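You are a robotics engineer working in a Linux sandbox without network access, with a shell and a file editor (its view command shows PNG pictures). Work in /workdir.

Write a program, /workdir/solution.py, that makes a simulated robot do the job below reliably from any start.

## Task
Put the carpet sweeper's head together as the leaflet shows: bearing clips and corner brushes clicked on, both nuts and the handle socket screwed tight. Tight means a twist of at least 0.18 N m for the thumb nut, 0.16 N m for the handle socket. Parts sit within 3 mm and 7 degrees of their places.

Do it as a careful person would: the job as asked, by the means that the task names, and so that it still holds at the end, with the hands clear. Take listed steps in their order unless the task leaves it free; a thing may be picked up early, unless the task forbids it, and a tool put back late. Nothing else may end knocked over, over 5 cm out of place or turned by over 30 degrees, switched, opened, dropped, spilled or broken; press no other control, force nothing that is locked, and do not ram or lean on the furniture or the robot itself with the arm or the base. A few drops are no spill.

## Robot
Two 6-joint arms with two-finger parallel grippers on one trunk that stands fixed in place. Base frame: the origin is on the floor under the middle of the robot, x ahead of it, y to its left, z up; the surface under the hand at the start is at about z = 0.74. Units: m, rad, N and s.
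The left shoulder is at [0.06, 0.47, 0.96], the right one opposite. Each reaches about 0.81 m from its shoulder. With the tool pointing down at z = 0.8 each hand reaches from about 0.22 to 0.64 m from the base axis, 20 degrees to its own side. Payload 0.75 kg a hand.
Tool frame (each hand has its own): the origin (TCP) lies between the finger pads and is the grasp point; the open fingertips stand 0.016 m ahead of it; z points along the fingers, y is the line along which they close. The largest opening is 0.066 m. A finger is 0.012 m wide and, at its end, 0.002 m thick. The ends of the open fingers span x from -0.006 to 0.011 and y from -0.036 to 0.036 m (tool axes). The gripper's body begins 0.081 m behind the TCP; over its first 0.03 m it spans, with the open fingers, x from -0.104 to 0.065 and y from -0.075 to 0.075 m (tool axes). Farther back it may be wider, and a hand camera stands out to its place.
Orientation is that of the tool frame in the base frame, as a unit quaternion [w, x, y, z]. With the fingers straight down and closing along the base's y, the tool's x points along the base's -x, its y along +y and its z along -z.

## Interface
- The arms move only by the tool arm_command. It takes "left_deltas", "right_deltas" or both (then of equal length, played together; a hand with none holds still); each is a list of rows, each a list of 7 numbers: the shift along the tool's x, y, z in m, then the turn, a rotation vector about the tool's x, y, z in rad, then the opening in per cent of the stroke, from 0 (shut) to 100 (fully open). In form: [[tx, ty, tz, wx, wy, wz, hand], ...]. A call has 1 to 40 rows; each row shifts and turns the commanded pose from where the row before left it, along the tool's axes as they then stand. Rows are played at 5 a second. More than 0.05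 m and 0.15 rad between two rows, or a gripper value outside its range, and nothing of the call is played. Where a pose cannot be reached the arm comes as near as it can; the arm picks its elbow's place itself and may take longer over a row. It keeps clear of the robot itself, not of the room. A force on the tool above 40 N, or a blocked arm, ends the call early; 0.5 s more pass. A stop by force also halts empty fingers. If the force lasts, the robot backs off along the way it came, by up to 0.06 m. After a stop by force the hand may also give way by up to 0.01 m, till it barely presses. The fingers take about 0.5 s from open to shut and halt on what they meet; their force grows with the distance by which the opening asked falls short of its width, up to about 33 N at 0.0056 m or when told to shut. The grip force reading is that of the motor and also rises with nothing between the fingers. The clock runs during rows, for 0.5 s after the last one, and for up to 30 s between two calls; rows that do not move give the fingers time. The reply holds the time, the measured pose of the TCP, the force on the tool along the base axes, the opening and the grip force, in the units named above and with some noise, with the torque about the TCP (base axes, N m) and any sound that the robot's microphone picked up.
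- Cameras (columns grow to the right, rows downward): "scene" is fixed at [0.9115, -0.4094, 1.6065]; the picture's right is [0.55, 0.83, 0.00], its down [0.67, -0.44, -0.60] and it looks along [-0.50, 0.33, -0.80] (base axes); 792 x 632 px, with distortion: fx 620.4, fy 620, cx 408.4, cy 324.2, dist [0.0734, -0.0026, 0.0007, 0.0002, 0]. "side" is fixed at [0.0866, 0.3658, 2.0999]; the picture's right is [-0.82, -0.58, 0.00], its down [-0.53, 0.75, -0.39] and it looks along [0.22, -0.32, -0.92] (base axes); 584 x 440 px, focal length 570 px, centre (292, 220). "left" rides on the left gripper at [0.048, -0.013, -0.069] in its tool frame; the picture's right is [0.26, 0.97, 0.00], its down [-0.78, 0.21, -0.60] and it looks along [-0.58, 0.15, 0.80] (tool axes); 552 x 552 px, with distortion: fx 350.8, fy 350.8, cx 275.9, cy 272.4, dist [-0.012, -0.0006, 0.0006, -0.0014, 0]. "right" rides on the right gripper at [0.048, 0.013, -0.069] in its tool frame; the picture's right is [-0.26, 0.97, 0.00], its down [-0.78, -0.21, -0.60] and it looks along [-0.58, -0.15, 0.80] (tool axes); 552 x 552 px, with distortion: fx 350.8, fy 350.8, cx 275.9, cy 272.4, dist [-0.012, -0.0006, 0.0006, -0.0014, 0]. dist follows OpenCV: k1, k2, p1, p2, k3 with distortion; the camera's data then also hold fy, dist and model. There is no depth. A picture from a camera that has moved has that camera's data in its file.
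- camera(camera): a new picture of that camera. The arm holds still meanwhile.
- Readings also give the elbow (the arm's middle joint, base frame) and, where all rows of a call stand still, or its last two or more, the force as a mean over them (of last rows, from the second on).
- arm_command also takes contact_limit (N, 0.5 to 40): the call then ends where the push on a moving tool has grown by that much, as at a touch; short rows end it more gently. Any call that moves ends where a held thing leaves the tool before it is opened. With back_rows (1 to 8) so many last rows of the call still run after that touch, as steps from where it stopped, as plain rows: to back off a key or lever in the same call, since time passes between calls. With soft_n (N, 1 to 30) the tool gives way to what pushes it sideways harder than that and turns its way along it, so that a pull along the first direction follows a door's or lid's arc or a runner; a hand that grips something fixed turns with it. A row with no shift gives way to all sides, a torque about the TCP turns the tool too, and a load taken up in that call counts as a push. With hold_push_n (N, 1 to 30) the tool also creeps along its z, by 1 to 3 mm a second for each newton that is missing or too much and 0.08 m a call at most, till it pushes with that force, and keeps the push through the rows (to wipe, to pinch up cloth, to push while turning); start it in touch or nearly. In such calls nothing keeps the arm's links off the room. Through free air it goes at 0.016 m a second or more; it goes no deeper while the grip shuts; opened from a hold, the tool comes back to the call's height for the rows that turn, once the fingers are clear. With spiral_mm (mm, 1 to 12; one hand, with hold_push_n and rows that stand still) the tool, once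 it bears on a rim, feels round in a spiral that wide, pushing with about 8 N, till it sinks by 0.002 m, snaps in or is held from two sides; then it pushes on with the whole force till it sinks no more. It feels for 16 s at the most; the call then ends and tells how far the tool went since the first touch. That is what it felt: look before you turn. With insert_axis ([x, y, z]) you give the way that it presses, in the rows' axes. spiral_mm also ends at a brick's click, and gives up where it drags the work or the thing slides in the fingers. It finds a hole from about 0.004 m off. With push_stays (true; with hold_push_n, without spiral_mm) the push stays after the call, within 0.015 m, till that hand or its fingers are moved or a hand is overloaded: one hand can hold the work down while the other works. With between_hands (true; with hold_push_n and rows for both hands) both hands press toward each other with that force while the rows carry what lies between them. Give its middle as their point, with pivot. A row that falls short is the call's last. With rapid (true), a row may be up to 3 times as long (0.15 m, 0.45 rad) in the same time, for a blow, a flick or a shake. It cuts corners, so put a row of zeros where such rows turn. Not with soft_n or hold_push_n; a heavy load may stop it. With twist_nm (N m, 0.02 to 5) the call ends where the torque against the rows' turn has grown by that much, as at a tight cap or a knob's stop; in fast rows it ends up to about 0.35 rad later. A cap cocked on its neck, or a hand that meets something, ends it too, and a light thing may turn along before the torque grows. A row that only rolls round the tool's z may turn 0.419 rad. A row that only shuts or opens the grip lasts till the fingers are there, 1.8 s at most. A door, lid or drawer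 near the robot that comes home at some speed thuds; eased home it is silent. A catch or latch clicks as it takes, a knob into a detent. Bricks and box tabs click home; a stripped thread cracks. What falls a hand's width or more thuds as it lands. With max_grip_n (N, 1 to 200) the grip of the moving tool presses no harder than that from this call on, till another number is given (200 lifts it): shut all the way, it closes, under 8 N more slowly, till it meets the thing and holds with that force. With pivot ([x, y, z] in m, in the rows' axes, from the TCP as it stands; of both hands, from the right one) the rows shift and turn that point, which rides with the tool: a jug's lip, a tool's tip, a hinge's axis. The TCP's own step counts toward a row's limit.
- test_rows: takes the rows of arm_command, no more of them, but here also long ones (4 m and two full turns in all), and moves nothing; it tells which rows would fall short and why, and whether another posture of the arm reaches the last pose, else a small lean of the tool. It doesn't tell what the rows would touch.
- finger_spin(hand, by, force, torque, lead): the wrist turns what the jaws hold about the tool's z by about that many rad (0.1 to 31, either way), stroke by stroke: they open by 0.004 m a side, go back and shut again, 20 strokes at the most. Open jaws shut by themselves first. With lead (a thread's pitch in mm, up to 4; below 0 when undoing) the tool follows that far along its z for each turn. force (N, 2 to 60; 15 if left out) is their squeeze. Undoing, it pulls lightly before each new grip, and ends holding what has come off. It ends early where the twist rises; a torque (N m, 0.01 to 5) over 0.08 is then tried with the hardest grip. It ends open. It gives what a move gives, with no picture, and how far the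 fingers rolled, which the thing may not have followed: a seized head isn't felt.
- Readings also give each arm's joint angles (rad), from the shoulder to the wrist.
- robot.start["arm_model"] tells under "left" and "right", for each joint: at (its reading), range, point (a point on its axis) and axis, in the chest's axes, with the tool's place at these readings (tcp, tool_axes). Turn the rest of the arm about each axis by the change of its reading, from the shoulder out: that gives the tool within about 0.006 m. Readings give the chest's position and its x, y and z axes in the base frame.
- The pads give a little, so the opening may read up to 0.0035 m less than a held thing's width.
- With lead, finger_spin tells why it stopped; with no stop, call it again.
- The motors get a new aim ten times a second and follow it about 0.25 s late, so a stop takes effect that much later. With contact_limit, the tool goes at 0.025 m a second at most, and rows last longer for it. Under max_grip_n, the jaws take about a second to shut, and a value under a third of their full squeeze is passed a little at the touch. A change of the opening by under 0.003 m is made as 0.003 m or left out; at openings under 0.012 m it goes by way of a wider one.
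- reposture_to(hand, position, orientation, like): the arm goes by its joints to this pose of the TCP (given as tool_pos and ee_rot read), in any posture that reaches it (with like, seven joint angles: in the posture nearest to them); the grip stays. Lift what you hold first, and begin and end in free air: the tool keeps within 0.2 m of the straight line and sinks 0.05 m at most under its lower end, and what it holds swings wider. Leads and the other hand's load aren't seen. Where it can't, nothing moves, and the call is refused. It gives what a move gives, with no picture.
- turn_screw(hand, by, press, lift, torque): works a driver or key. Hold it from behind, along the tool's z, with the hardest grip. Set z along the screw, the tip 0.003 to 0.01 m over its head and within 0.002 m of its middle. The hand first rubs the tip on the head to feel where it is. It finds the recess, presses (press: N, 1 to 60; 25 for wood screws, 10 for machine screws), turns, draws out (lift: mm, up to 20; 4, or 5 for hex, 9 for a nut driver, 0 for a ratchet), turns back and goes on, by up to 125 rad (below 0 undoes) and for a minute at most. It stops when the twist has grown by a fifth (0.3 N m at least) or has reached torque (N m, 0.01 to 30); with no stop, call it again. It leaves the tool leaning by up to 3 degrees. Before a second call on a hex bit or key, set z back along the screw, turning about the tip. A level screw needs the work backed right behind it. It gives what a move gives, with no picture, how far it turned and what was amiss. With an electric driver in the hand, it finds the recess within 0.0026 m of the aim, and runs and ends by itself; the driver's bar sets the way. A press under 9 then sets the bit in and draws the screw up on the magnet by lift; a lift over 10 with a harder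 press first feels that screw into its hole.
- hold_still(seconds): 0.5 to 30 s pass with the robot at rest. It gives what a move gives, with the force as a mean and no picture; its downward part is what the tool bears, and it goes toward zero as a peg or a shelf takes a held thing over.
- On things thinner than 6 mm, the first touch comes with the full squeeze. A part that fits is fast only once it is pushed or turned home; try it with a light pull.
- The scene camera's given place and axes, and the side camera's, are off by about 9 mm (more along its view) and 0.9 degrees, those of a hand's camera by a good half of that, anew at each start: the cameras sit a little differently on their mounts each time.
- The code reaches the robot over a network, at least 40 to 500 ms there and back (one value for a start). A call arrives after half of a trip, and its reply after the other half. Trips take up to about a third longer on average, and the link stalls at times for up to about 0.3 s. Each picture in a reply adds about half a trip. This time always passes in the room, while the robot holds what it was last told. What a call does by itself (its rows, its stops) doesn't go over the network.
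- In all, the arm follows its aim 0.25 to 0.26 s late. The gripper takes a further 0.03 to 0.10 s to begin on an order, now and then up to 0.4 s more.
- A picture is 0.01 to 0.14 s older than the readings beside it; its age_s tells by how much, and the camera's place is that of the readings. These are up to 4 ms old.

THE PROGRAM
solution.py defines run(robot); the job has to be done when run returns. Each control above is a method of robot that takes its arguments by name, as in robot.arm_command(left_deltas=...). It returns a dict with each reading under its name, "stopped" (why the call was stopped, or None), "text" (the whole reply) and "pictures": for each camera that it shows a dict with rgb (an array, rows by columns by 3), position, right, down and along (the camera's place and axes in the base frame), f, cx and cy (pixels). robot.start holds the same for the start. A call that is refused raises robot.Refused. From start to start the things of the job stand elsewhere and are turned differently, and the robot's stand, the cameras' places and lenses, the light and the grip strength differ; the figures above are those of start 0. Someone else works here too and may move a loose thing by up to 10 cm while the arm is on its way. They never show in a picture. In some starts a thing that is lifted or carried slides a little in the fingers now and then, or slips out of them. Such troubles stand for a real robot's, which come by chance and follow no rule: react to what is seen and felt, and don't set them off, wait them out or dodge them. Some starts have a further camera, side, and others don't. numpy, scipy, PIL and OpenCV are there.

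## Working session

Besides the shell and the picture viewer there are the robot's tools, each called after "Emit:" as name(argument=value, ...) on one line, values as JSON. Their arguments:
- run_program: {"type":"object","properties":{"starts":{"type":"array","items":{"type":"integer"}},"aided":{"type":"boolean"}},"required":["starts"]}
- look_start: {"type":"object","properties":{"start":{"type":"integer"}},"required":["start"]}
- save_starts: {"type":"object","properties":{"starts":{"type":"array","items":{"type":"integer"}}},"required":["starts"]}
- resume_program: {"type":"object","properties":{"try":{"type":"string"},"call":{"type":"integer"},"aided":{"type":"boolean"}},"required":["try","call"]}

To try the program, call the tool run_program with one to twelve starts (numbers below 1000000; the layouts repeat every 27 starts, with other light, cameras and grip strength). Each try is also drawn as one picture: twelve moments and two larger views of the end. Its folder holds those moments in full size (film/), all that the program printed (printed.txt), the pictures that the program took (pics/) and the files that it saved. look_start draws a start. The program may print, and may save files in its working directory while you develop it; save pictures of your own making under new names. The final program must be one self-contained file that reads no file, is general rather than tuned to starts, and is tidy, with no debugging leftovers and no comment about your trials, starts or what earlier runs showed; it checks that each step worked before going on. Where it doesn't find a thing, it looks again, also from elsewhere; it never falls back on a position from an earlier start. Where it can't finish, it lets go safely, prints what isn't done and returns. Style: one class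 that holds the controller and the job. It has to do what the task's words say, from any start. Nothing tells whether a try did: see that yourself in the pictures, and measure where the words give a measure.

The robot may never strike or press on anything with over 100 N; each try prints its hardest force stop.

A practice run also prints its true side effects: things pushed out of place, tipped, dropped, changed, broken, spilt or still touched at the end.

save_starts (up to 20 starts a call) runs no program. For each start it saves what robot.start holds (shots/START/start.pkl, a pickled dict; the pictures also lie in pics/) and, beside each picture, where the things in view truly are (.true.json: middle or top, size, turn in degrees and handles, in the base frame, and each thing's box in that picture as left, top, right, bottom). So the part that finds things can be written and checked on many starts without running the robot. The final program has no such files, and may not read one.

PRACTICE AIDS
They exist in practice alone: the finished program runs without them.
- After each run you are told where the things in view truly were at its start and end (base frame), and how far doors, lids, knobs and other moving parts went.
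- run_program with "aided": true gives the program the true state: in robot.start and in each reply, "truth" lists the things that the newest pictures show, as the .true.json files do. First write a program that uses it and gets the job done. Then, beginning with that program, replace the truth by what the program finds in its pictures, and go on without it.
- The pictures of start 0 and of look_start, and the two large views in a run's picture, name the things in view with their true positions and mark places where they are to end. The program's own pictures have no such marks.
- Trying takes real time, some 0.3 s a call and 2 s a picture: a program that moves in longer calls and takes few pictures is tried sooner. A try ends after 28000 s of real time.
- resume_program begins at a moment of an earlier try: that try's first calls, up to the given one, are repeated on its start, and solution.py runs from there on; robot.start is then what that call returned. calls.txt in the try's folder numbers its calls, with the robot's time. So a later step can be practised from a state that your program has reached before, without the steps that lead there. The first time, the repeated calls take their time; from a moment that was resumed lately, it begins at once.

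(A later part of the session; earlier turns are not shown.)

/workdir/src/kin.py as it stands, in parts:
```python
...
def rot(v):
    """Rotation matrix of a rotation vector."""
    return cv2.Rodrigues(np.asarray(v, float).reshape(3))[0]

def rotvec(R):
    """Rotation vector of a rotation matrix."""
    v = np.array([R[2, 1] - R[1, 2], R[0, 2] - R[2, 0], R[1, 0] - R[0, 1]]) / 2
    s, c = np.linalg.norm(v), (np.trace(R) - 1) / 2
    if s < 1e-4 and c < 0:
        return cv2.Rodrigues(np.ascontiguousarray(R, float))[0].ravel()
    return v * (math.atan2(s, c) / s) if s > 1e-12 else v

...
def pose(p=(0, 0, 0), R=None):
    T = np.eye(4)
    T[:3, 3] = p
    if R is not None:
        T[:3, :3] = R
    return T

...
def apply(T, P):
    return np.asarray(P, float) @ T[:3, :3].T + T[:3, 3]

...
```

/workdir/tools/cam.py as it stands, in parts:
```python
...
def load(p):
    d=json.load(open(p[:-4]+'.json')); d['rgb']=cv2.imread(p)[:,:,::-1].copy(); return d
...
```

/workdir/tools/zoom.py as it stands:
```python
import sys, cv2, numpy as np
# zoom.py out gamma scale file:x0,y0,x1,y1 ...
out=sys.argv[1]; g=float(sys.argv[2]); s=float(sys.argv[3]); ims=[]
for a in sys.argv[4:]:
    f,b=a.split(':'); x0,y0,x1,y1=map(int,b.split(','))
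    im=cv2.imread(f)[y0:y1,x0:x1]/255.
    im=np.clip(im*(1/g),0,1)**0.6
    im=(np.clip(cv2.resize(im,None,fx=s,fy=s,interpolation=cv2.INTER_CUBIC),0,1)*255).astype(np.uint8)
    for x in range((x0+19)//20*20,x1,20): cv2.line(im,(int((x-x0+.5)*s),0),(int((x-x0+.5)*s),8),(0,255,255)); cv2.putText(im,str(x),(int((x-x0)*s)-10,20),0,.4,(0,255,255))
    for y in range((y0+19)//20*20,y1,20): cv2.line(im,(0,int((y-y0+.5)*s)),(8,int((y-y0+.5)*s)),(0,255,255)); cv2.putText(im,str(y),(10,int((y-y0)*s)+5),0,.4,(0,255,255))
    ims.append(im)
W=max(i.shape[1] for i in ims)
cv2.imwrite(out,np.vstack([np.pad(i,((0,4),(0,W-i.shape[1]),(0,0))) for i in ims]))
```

View /workdir/v/a.png

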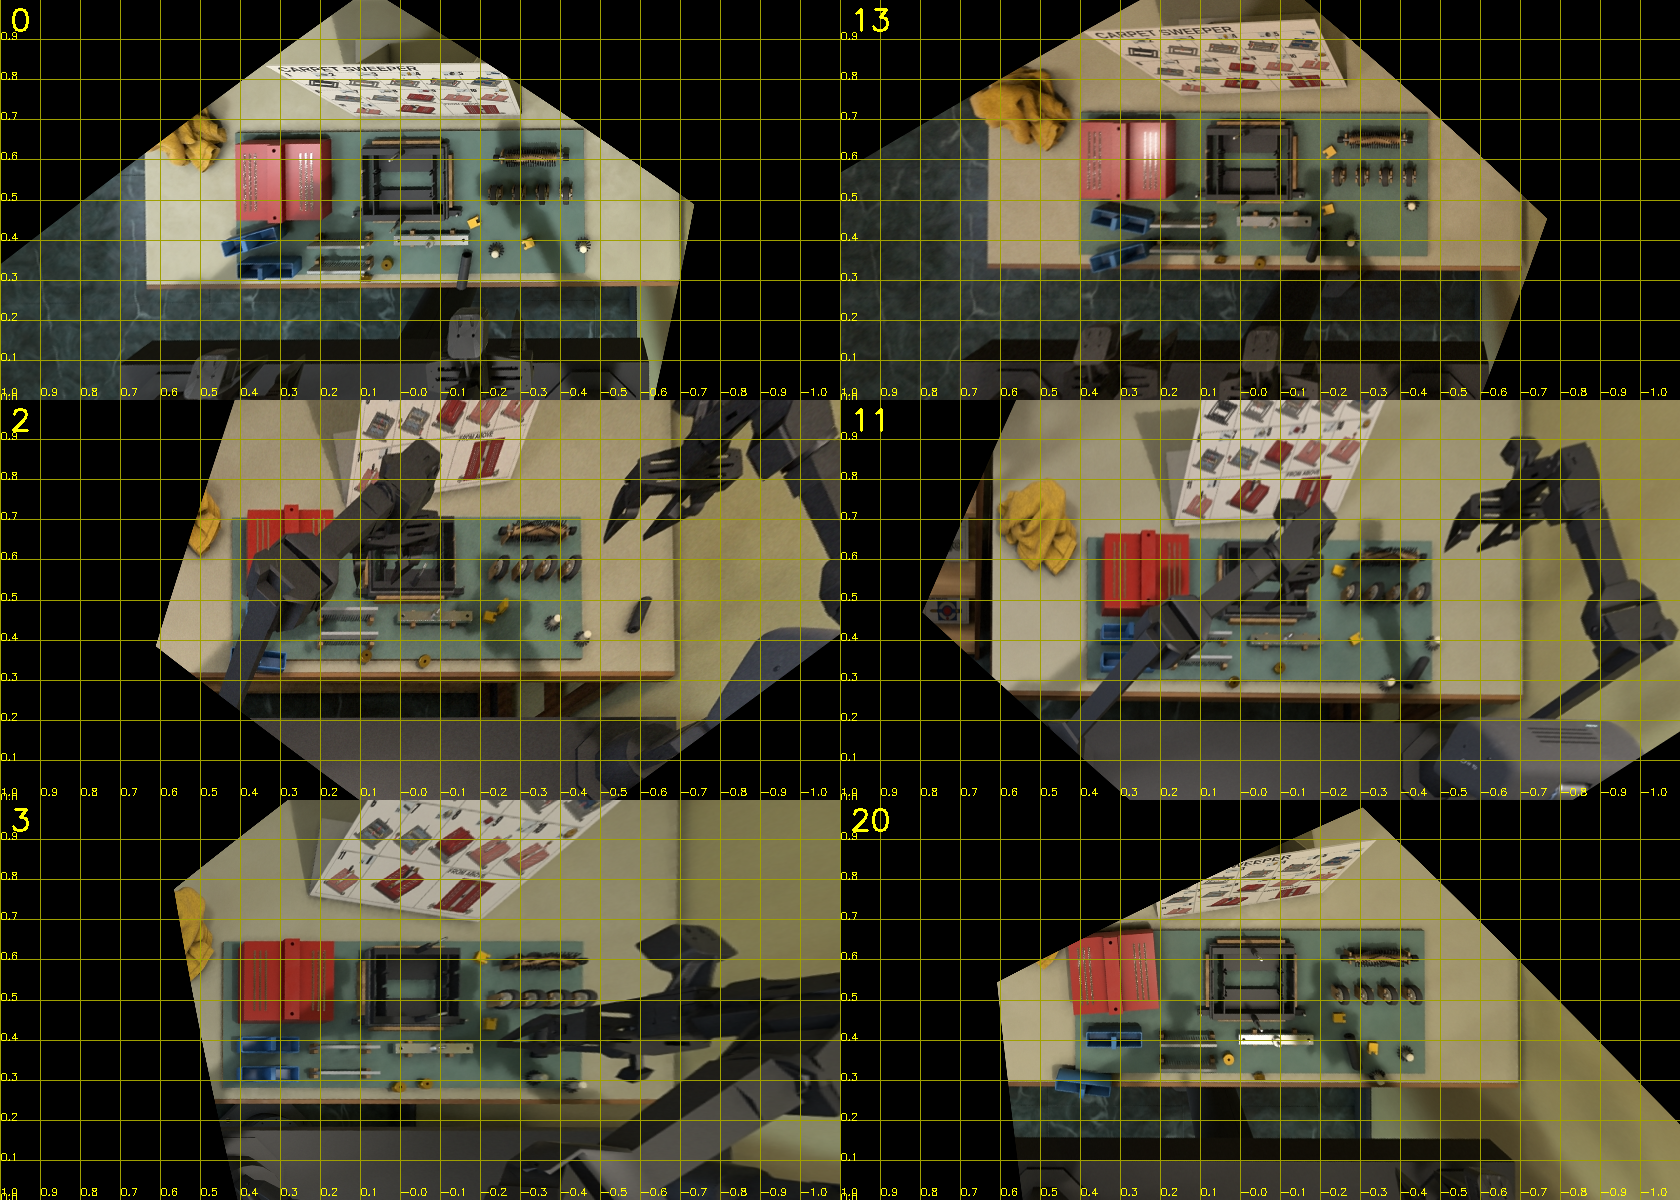

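View /workdir/v/b.png

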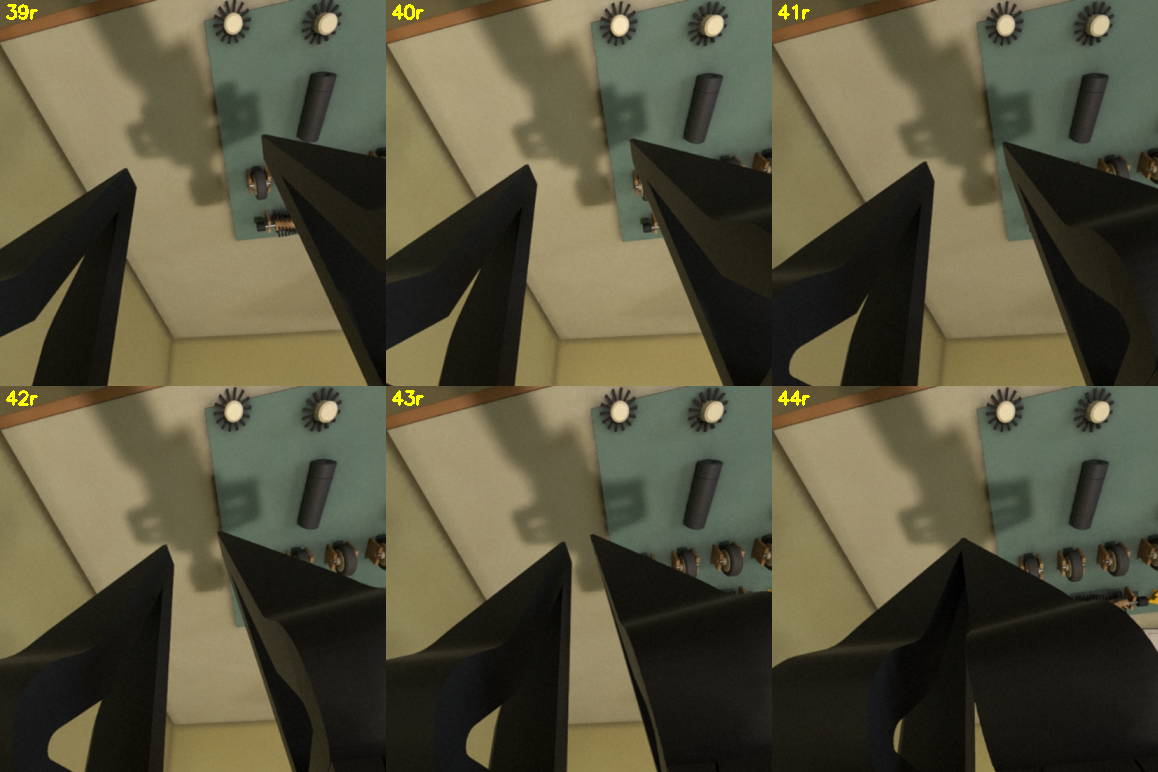

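```bash
cd /workdir
cat > src/vision.py <<'E'
import numpy as np
import cv2
from kin import *

BOX = -1

def box(x, y, z, colour, edges=True):
    """A block between the given bounds, in mm."""
    b = np.array([x, y, z], float) / 1000
    return BOX, b.mean(1), np.abs(b[:, 1] - b[:, 0]) / 2, colour, edges

def cylinder(axis, span, radius, colour, at=(0, 0), edges=True):
    """A cylinder along an axis (0, 1 or 2), in mm; at holds its two other coordinates."""
    centre = np.insert(np.array(at, float), axis, np.mean(span)) / 1000
    half = np.insert(np.full(2, float(radius)), axis, abs(span[1] - span[0]) / 2) / 1000
    return axis, centre, half, colour, edges


class Shape:
    """A rigid thing made of blocks and cylinders, with points along its edges."""

    def __init__(self, solids, step=0.002):
        self.kind = np.array([s[0] for s in solids])
        self.centre = np.array([s[1] for s in solids])
        self.half = np.array([s[2] for s in solids])
        self.colour = np.array([s[3] for s in solids])
        self.sharp = np.array([s[4] for s in solids])
        self.round = (self.kind[:, None] != BOX) & (np.arange(3) != self.kind[:, None])
        self.step = step
        self.low, self.high = (self.centre - self.half).min(0), (self.centre + self.half).max(0)
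        found = [(np.full(len(u), i), u, t, a, b) for i in np.flatnonzero(self.sharp) for u, t, a, b in self._creases(i)]
        solid, u, tangent, a, b = (np.concatenate(v) for v in zip(*found))
        P = self.centre[solid] + u * self.half[solid]
        over_a, over_b = (self.filling(P + 2e-4 * d) for d in (a - b, b - a))
        seam = ((over_a >= 0) != (over_b >= 0)) & (np.maximum(over_a, over_b) == self.colour[solid])
        seam &= self.filling(P + 2e-4 * (a + b)) < 0
        keep = ~seam & ((over_a < 0) | (over_b < 0))
        self.creases = solid[keep], u[keep], tangent[keep]

    def _spaced(self, half):
        n = max(1, round(2 * half / self.step))
        return (np.arange(n) + 0.5) / n * 2 - 1

    def _creases(self, i):
        E, k = np.eye(3), self.kind[i]
        if k == BOX:
            for k in range(3):
                s = self._spaced(self.half[i, k])[:, None]
                for a in (E[k - 1], -E[k - 1]):
                    for b in (E[k - 2], -E[k - 2]):
                        yield s * E[k] + a + b, 0 * s + E[k], 0 * s + a, 0 * s + b
        else:
            s = np.pi * self._spaced(max(np.pi * self.half[i, k - 1], 5 * self.step))[:, None]
            out = np.cos(s) * E[k - 1] + np.sin(s) * E[k - 2]
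            for a in (E[k], -E[k]):
                yield out + a, np.cross(E[k], out), 0 * s + a, out

    def filling(self, P, margin=0.0):
        """Colour of the solid that each point lies in, or -1."""
        u = (P[:, None] - self.centre) / (self.half + margin)
        inside = (np.abs(u).max(2) < 1) & ((u * u * self.round).sum(2) < 1)
        return np.where(inside.any(1), self.colour[inside.argmax(1)], -1)

    def distance(self, P):
        """Distance of each point from the shape, 0 within it."""
        d = np.abs(P[:, None] - self.centre)
        flat = np.maximum(d - self.half, 0) * ~self.round
        radial = np.maximum(np.linalg.norm(d * self.round, axis=2) - (self.half * self.round).max(1), 0)
        return np.sqrt((flat ** 2).sum(2) + radial ** 2).min(1)

    def edges(self, eye):
        """Creases and the cylinders' outlines as seen from eye: solid, unit coordinates, tangent."""
        parts, E = [self.creases], np.eye(3)
        for i in np.flatnonzero((self.kind != BOX) & self.sharp):
            k = self.kind[i]
            v = (eye - self.centre[i]) / self.half[i] * self.round[i]
            d2 = v @ v
            if d2 > 1.05:
                s = self._spaced(self.half[i, k])[:, None]
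                for side in (-1, 1):
                    out = (v + side * np.sqrt(d2 - 1) * np.cross(E[k], v)) / d2
                    parts.append((np.full(len(s), i), s * E[k] + out, 0 * s + E[k]))
        return [np.concatenate(v) for v in zip(*parts)]

    def cast(self, eye, rays, shrink=0.0):
        """For each ray, how many of its lengths away it meets the shape, and in which solid."""
        rays = np.where(np.abs(rays) < 1e-9, 1e-9, rays)
        depth, solid = np.full(len(rays), np.inf), np.zeros(len(rays), int)
        a, b = (self.low - eye) / rays, (self.high - eye) / rays
        near = np.flatnonzero(np.maximum(np.minimum(a, b).max(1), 0) < np.maximum(a, b).min(1))
        if not len(near):
            return depth, solid
        half = np.maximum(self.half - shrink, 1e-5)
        o = (eye - self.centre) / half
        enter, leave = 0.0, np.inf
        for k in range(3):
            scale = half[:, k] / rays[near, k, None]
            enter = np.maximum(enter, -o[:, k] * scale - np.abs(scale))
            leave = np.minimum(leave, -o[:, k] * scale + np.abs(scale))
        c = np.flatnonzero(self.kind != BOX)
        if len(c):
            A = rays[near] ** 2 @ (self.round[c] / half[c] ** 2).T
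            B = rays[near] @ (o[c] * self.round[c] / half[c]).T
            disc = B * B - A * ((o[c] ** 2 * self.round[c]).sum(1) - 1)
            root = np.sqrt(np.maximum(disc, 0))
            enter[:, c] = np.maximum(enter[:, c], (-B - root) / A)
            leave[:, c] = np.minimum(leave[:, c], (-B + root) / A)
        enter = np.where(enter < leave, enter, np.inf)
        solid[near] = enter.argmin(1)
        depth[near] = enter.min(1)
        return depth, solid
E
cat > tools/tri.py <<'E'
import sys,pickle; sys.path.insert(0,'/workdir/src')
from dev import *
def loadpics(run):
    return [e for e in pickle.load(open(run+'/log.pkl','rb')) if e['kind']=='pic']
def campose(p): return pose(p['position'],rot(rotvec(np.array([p['right'],p['down'],p['along']]).T)))
def KD(c): return np.array([[c['f'],0,c['cx']],[0,c.get('fy',c['f']),c['cy']],[0,0,1.]]), np.array(c.get('dist',[0]*5),float)
E
P=runs/005_start3/p; python3 tools/zoom.py v/a.png 0.6 3 $P/00l.png:120,0,552,350 $P/01l.png:30,0,552,370
```

```text
(no output)
```

View /workdir/v/a.png

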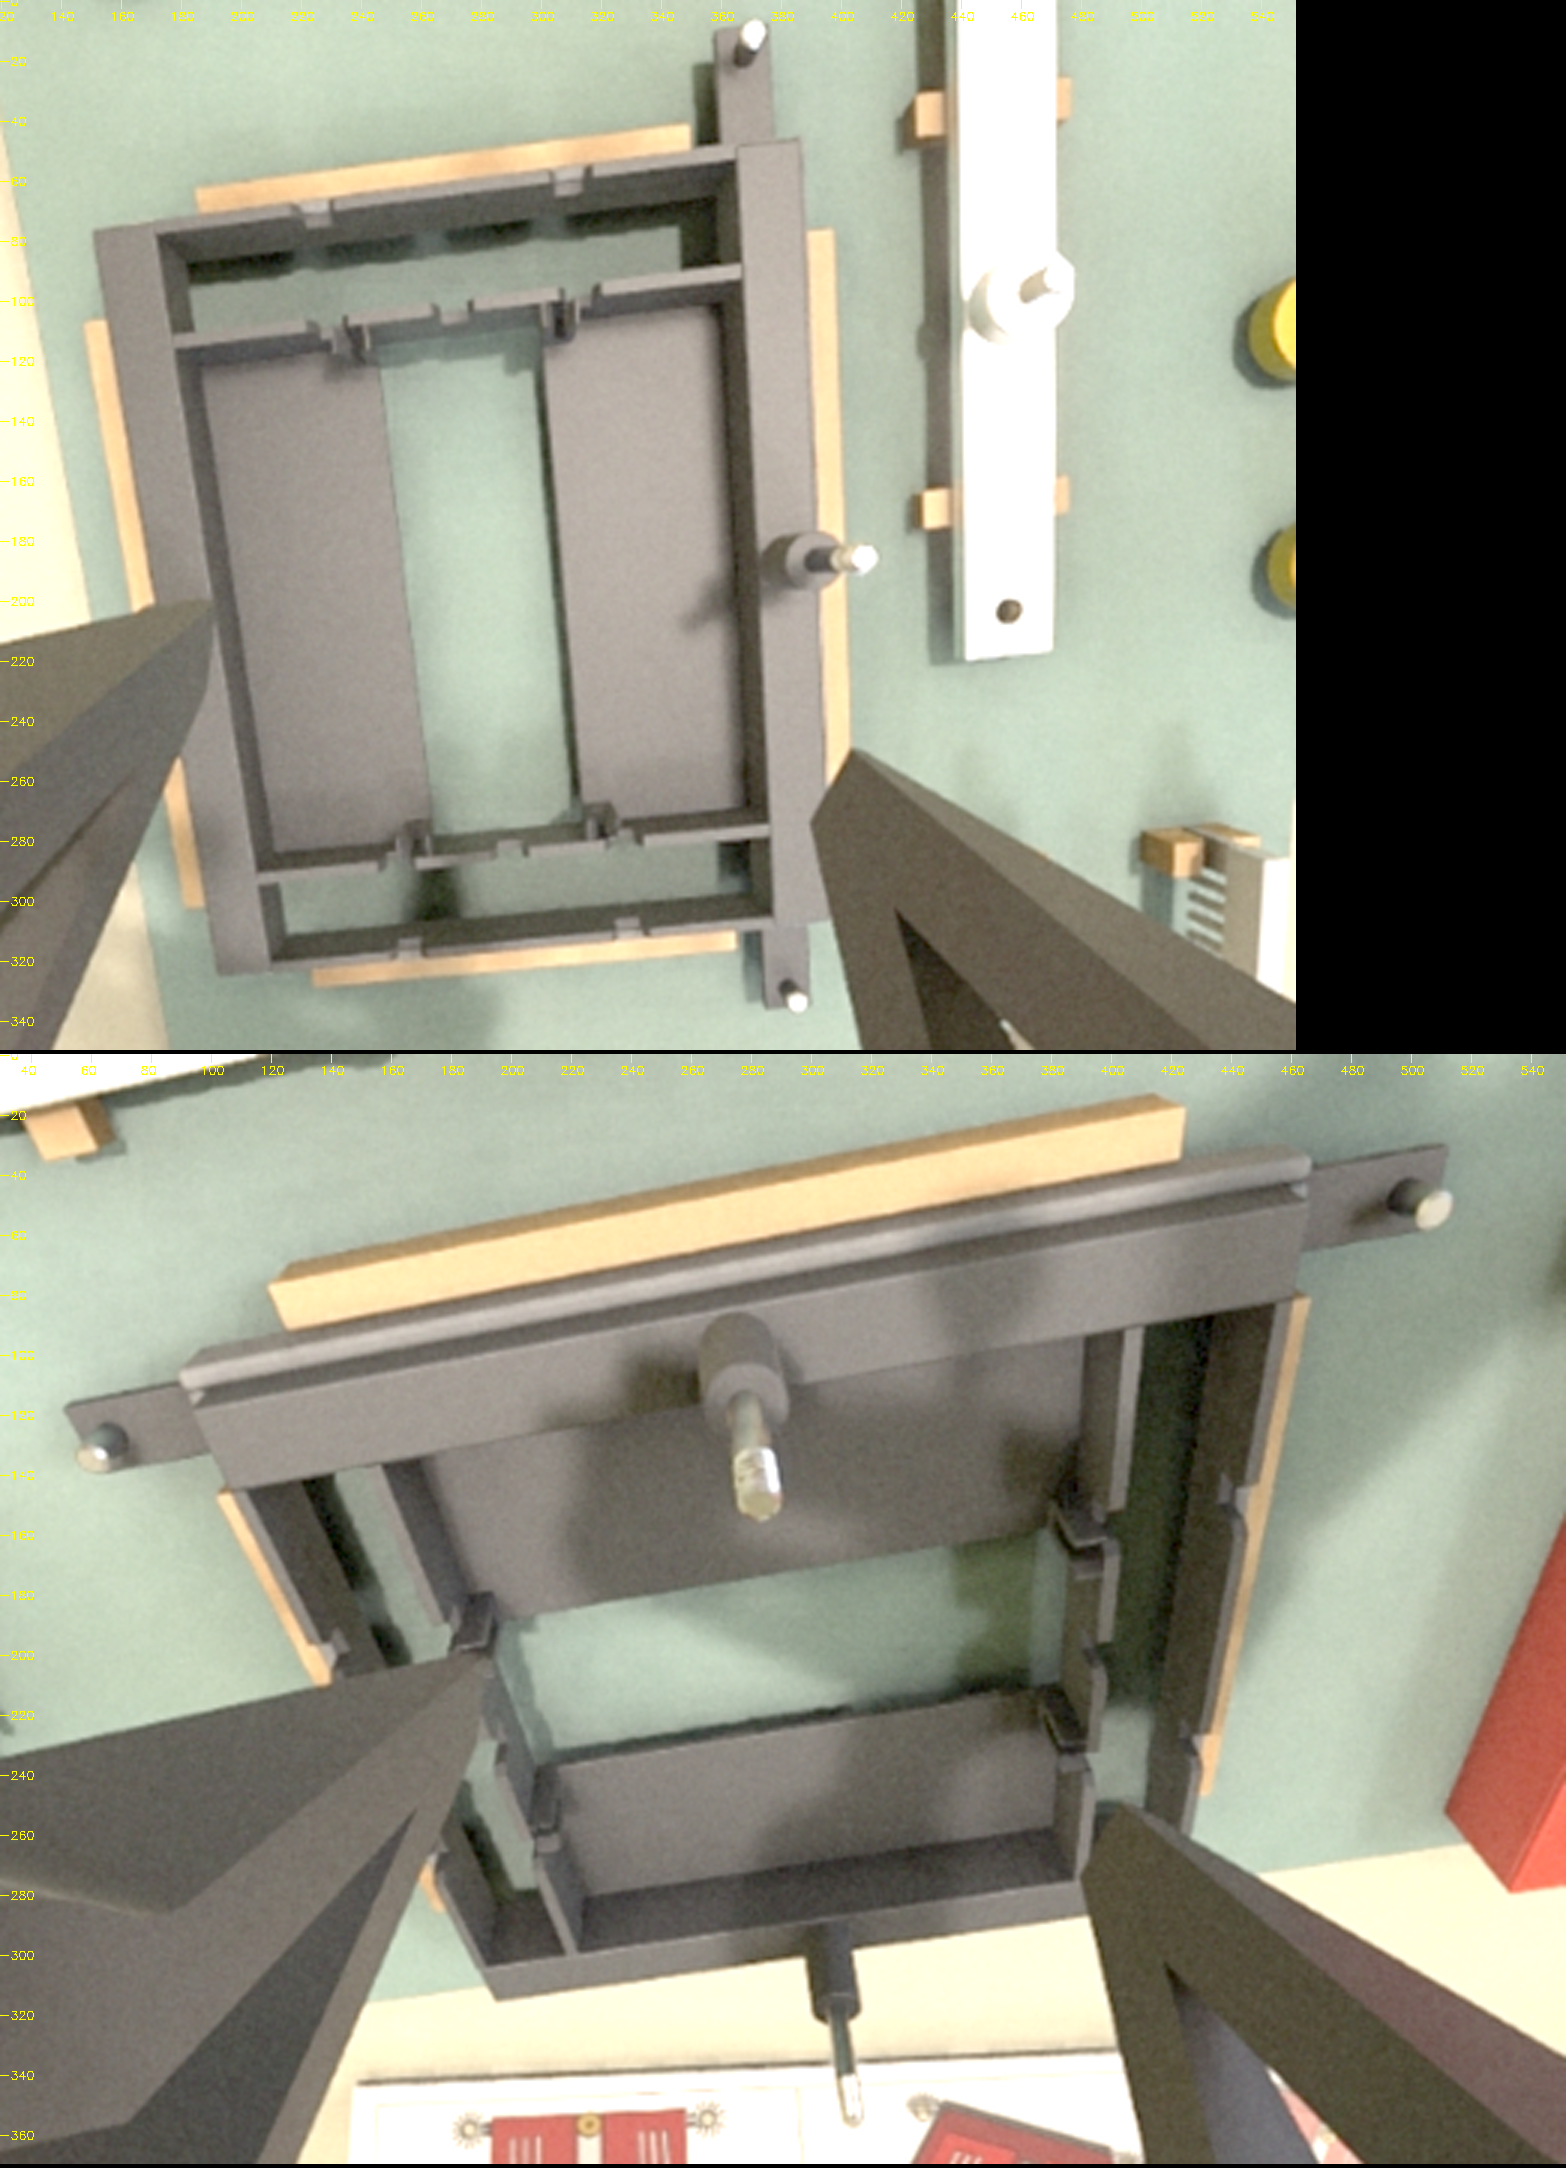

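```bash
cd /workdir; cat > tools/ba0.py <<'E'
import sys; sys.path.insert(0,'/workdir/tools')
from tri import *
from scipy.optimize import least_squares
E=loadpics('runs/005_start3')
obs={0:[('-bx,-by,H',386.3,46.3),('bx,-by,H',151,77),('bx,by,H',192.7,324),('-sx,0,S',407,185.3),('-px,-py,pz',370.3,11),('-px,py,pz',385.3,333.3),('bl,-bo,bh',185,63),('-bl,-bo,bh',349,41.3),('-no,-nl,bh',397.3,76.3),('no,-nl,bh',148,107.3),('no,nl,bh',182,302.3),('bl,bo,bh',224.7,328),('-bl,bo,bh',365,316),('yx+12,yy,yz',441.3,219.7),('yx-12,yy,yz',470.7,217.3),('yx,yy-12,yz',456,203),('-bi,-iw,H',367,92.3),('bi,-iw,H',178.7,116)],
1:[('-sx,0,S',283.7,149.3),('sx,0,S',313.7,354.3),('-bx,by,H',464.7,55.7),('-bx,-by,H',96.3,123.3),('bx,-by,H',195.3,315),('-px,py,pz',507.3,51.3),('-px,-py,pz',62,133.7),('-no,nl,bh',425,17.7),('-no,-nl,bh',119,76.3),('-no,nl,0',415.7,13),('-ex,ey,ez',512,30),('-ex,-ey,ez',51.7,117.7)],
4:[('-bl,bo,bh',163.8,132),('bl,bo,bh',457.6,132.9),('-bl,bo,0',172.6,117),('bl,bo,0',449,118.5),('-bx,by,H',110.8,180.8),('bx,by,H',513.8,185.2),('-px,py,pz',110.5,110.2),('-ex,ey,ez',100,81.4),('-ex2,ey,ez',134,80.8),('-ws-w,by,sz',229.7,168.5),('-ws+w,by,sz',243.8,168.5),('ws-w,by,sz',373.8,170.2),('ws+w,by,sz',386.4,170.2),('-w,iw+3,sz',298.8,215.5),('w,iw+3,sz',312,215.5),('-sx,0,S',154,403)]}
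P=dict(bx=88,by=100,H=34,S=90,px=78,py=120,pz=20,bl=60,bo=110,bh=12,no=100,nl=75,yx=-140,yy=32,yz=18,bi=72,iw=70,ex=85,ex2=70,ey=130,ez=8,ws=30,w=3,sz=20)
names=list(P); C=pose([0.505,0.025,0.748])
def res(x):
    v=dict(zip(names,x),sx=80); r=[]
    for k,(i,o) in enumerate(obs.items()):
        d=x[len(names)+6*k:][:6]; T=campose(E[i]['pic'])@pose(d[:3],rot(d[3:])); K,D=KD(E[i]['pic'])
        X=apply(inv(T)@C,np.array([eval(a[0],{},v) for a in o])/1000)
        r.append((cv2.projectPoints(X,np.zeros(3),np.zeros(3),K,D)[0][:,0]-np.array([a[1:] for a in o])).ravel())
    r.append((x[:len(names)]-list(P.values()))*.01)
    return np.concatenate(r)
s=least_squares(res,list(P.values())+[0]*18,loss='soft_l1',x_scale='jac')
print({n:round(float(v),1) for n,v in zip(names,s.x)}); print(s.x[len(names):].reshape(-1,6)); print(np.abs(res(s.x)).round(1).max(),np.std(res(s.x)))
E
python3 tools/ba0.py
```

```text
{'bx': 86.8, 'by': 99.2, 'H': 34.2, 'S': 93.5, 'px': 80.5, 'py': 126.8, 'pz': 24.6, 'bl': 64.8, 'bo': 112.5, 'bh': 14.3, 'no': 101.0, 'nl': 83.9, 'yx': -141.1, 'yy': 31.3, 'yz': 25.0, 'bi': 71.6, 'iw': 69.7, 'ex': 87.0, 'ex2': 72.4, 'ey': 133.6, 'ez': 13.0, 'ws': 32.4, 'w': 3.1, 'sz': 23.1}
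[[ 0.0033 -0.0036 -0.012   0.0237 -0.0452  0.0444]
 [-0.0051 -0.0092 -0.0155 -0.0049 -0.0389  0.0508]
 [-0.0086 -0.0039 -0.0104  0.0009 -0.0204  0.0636]]
3.5 0.5644795851924911
```

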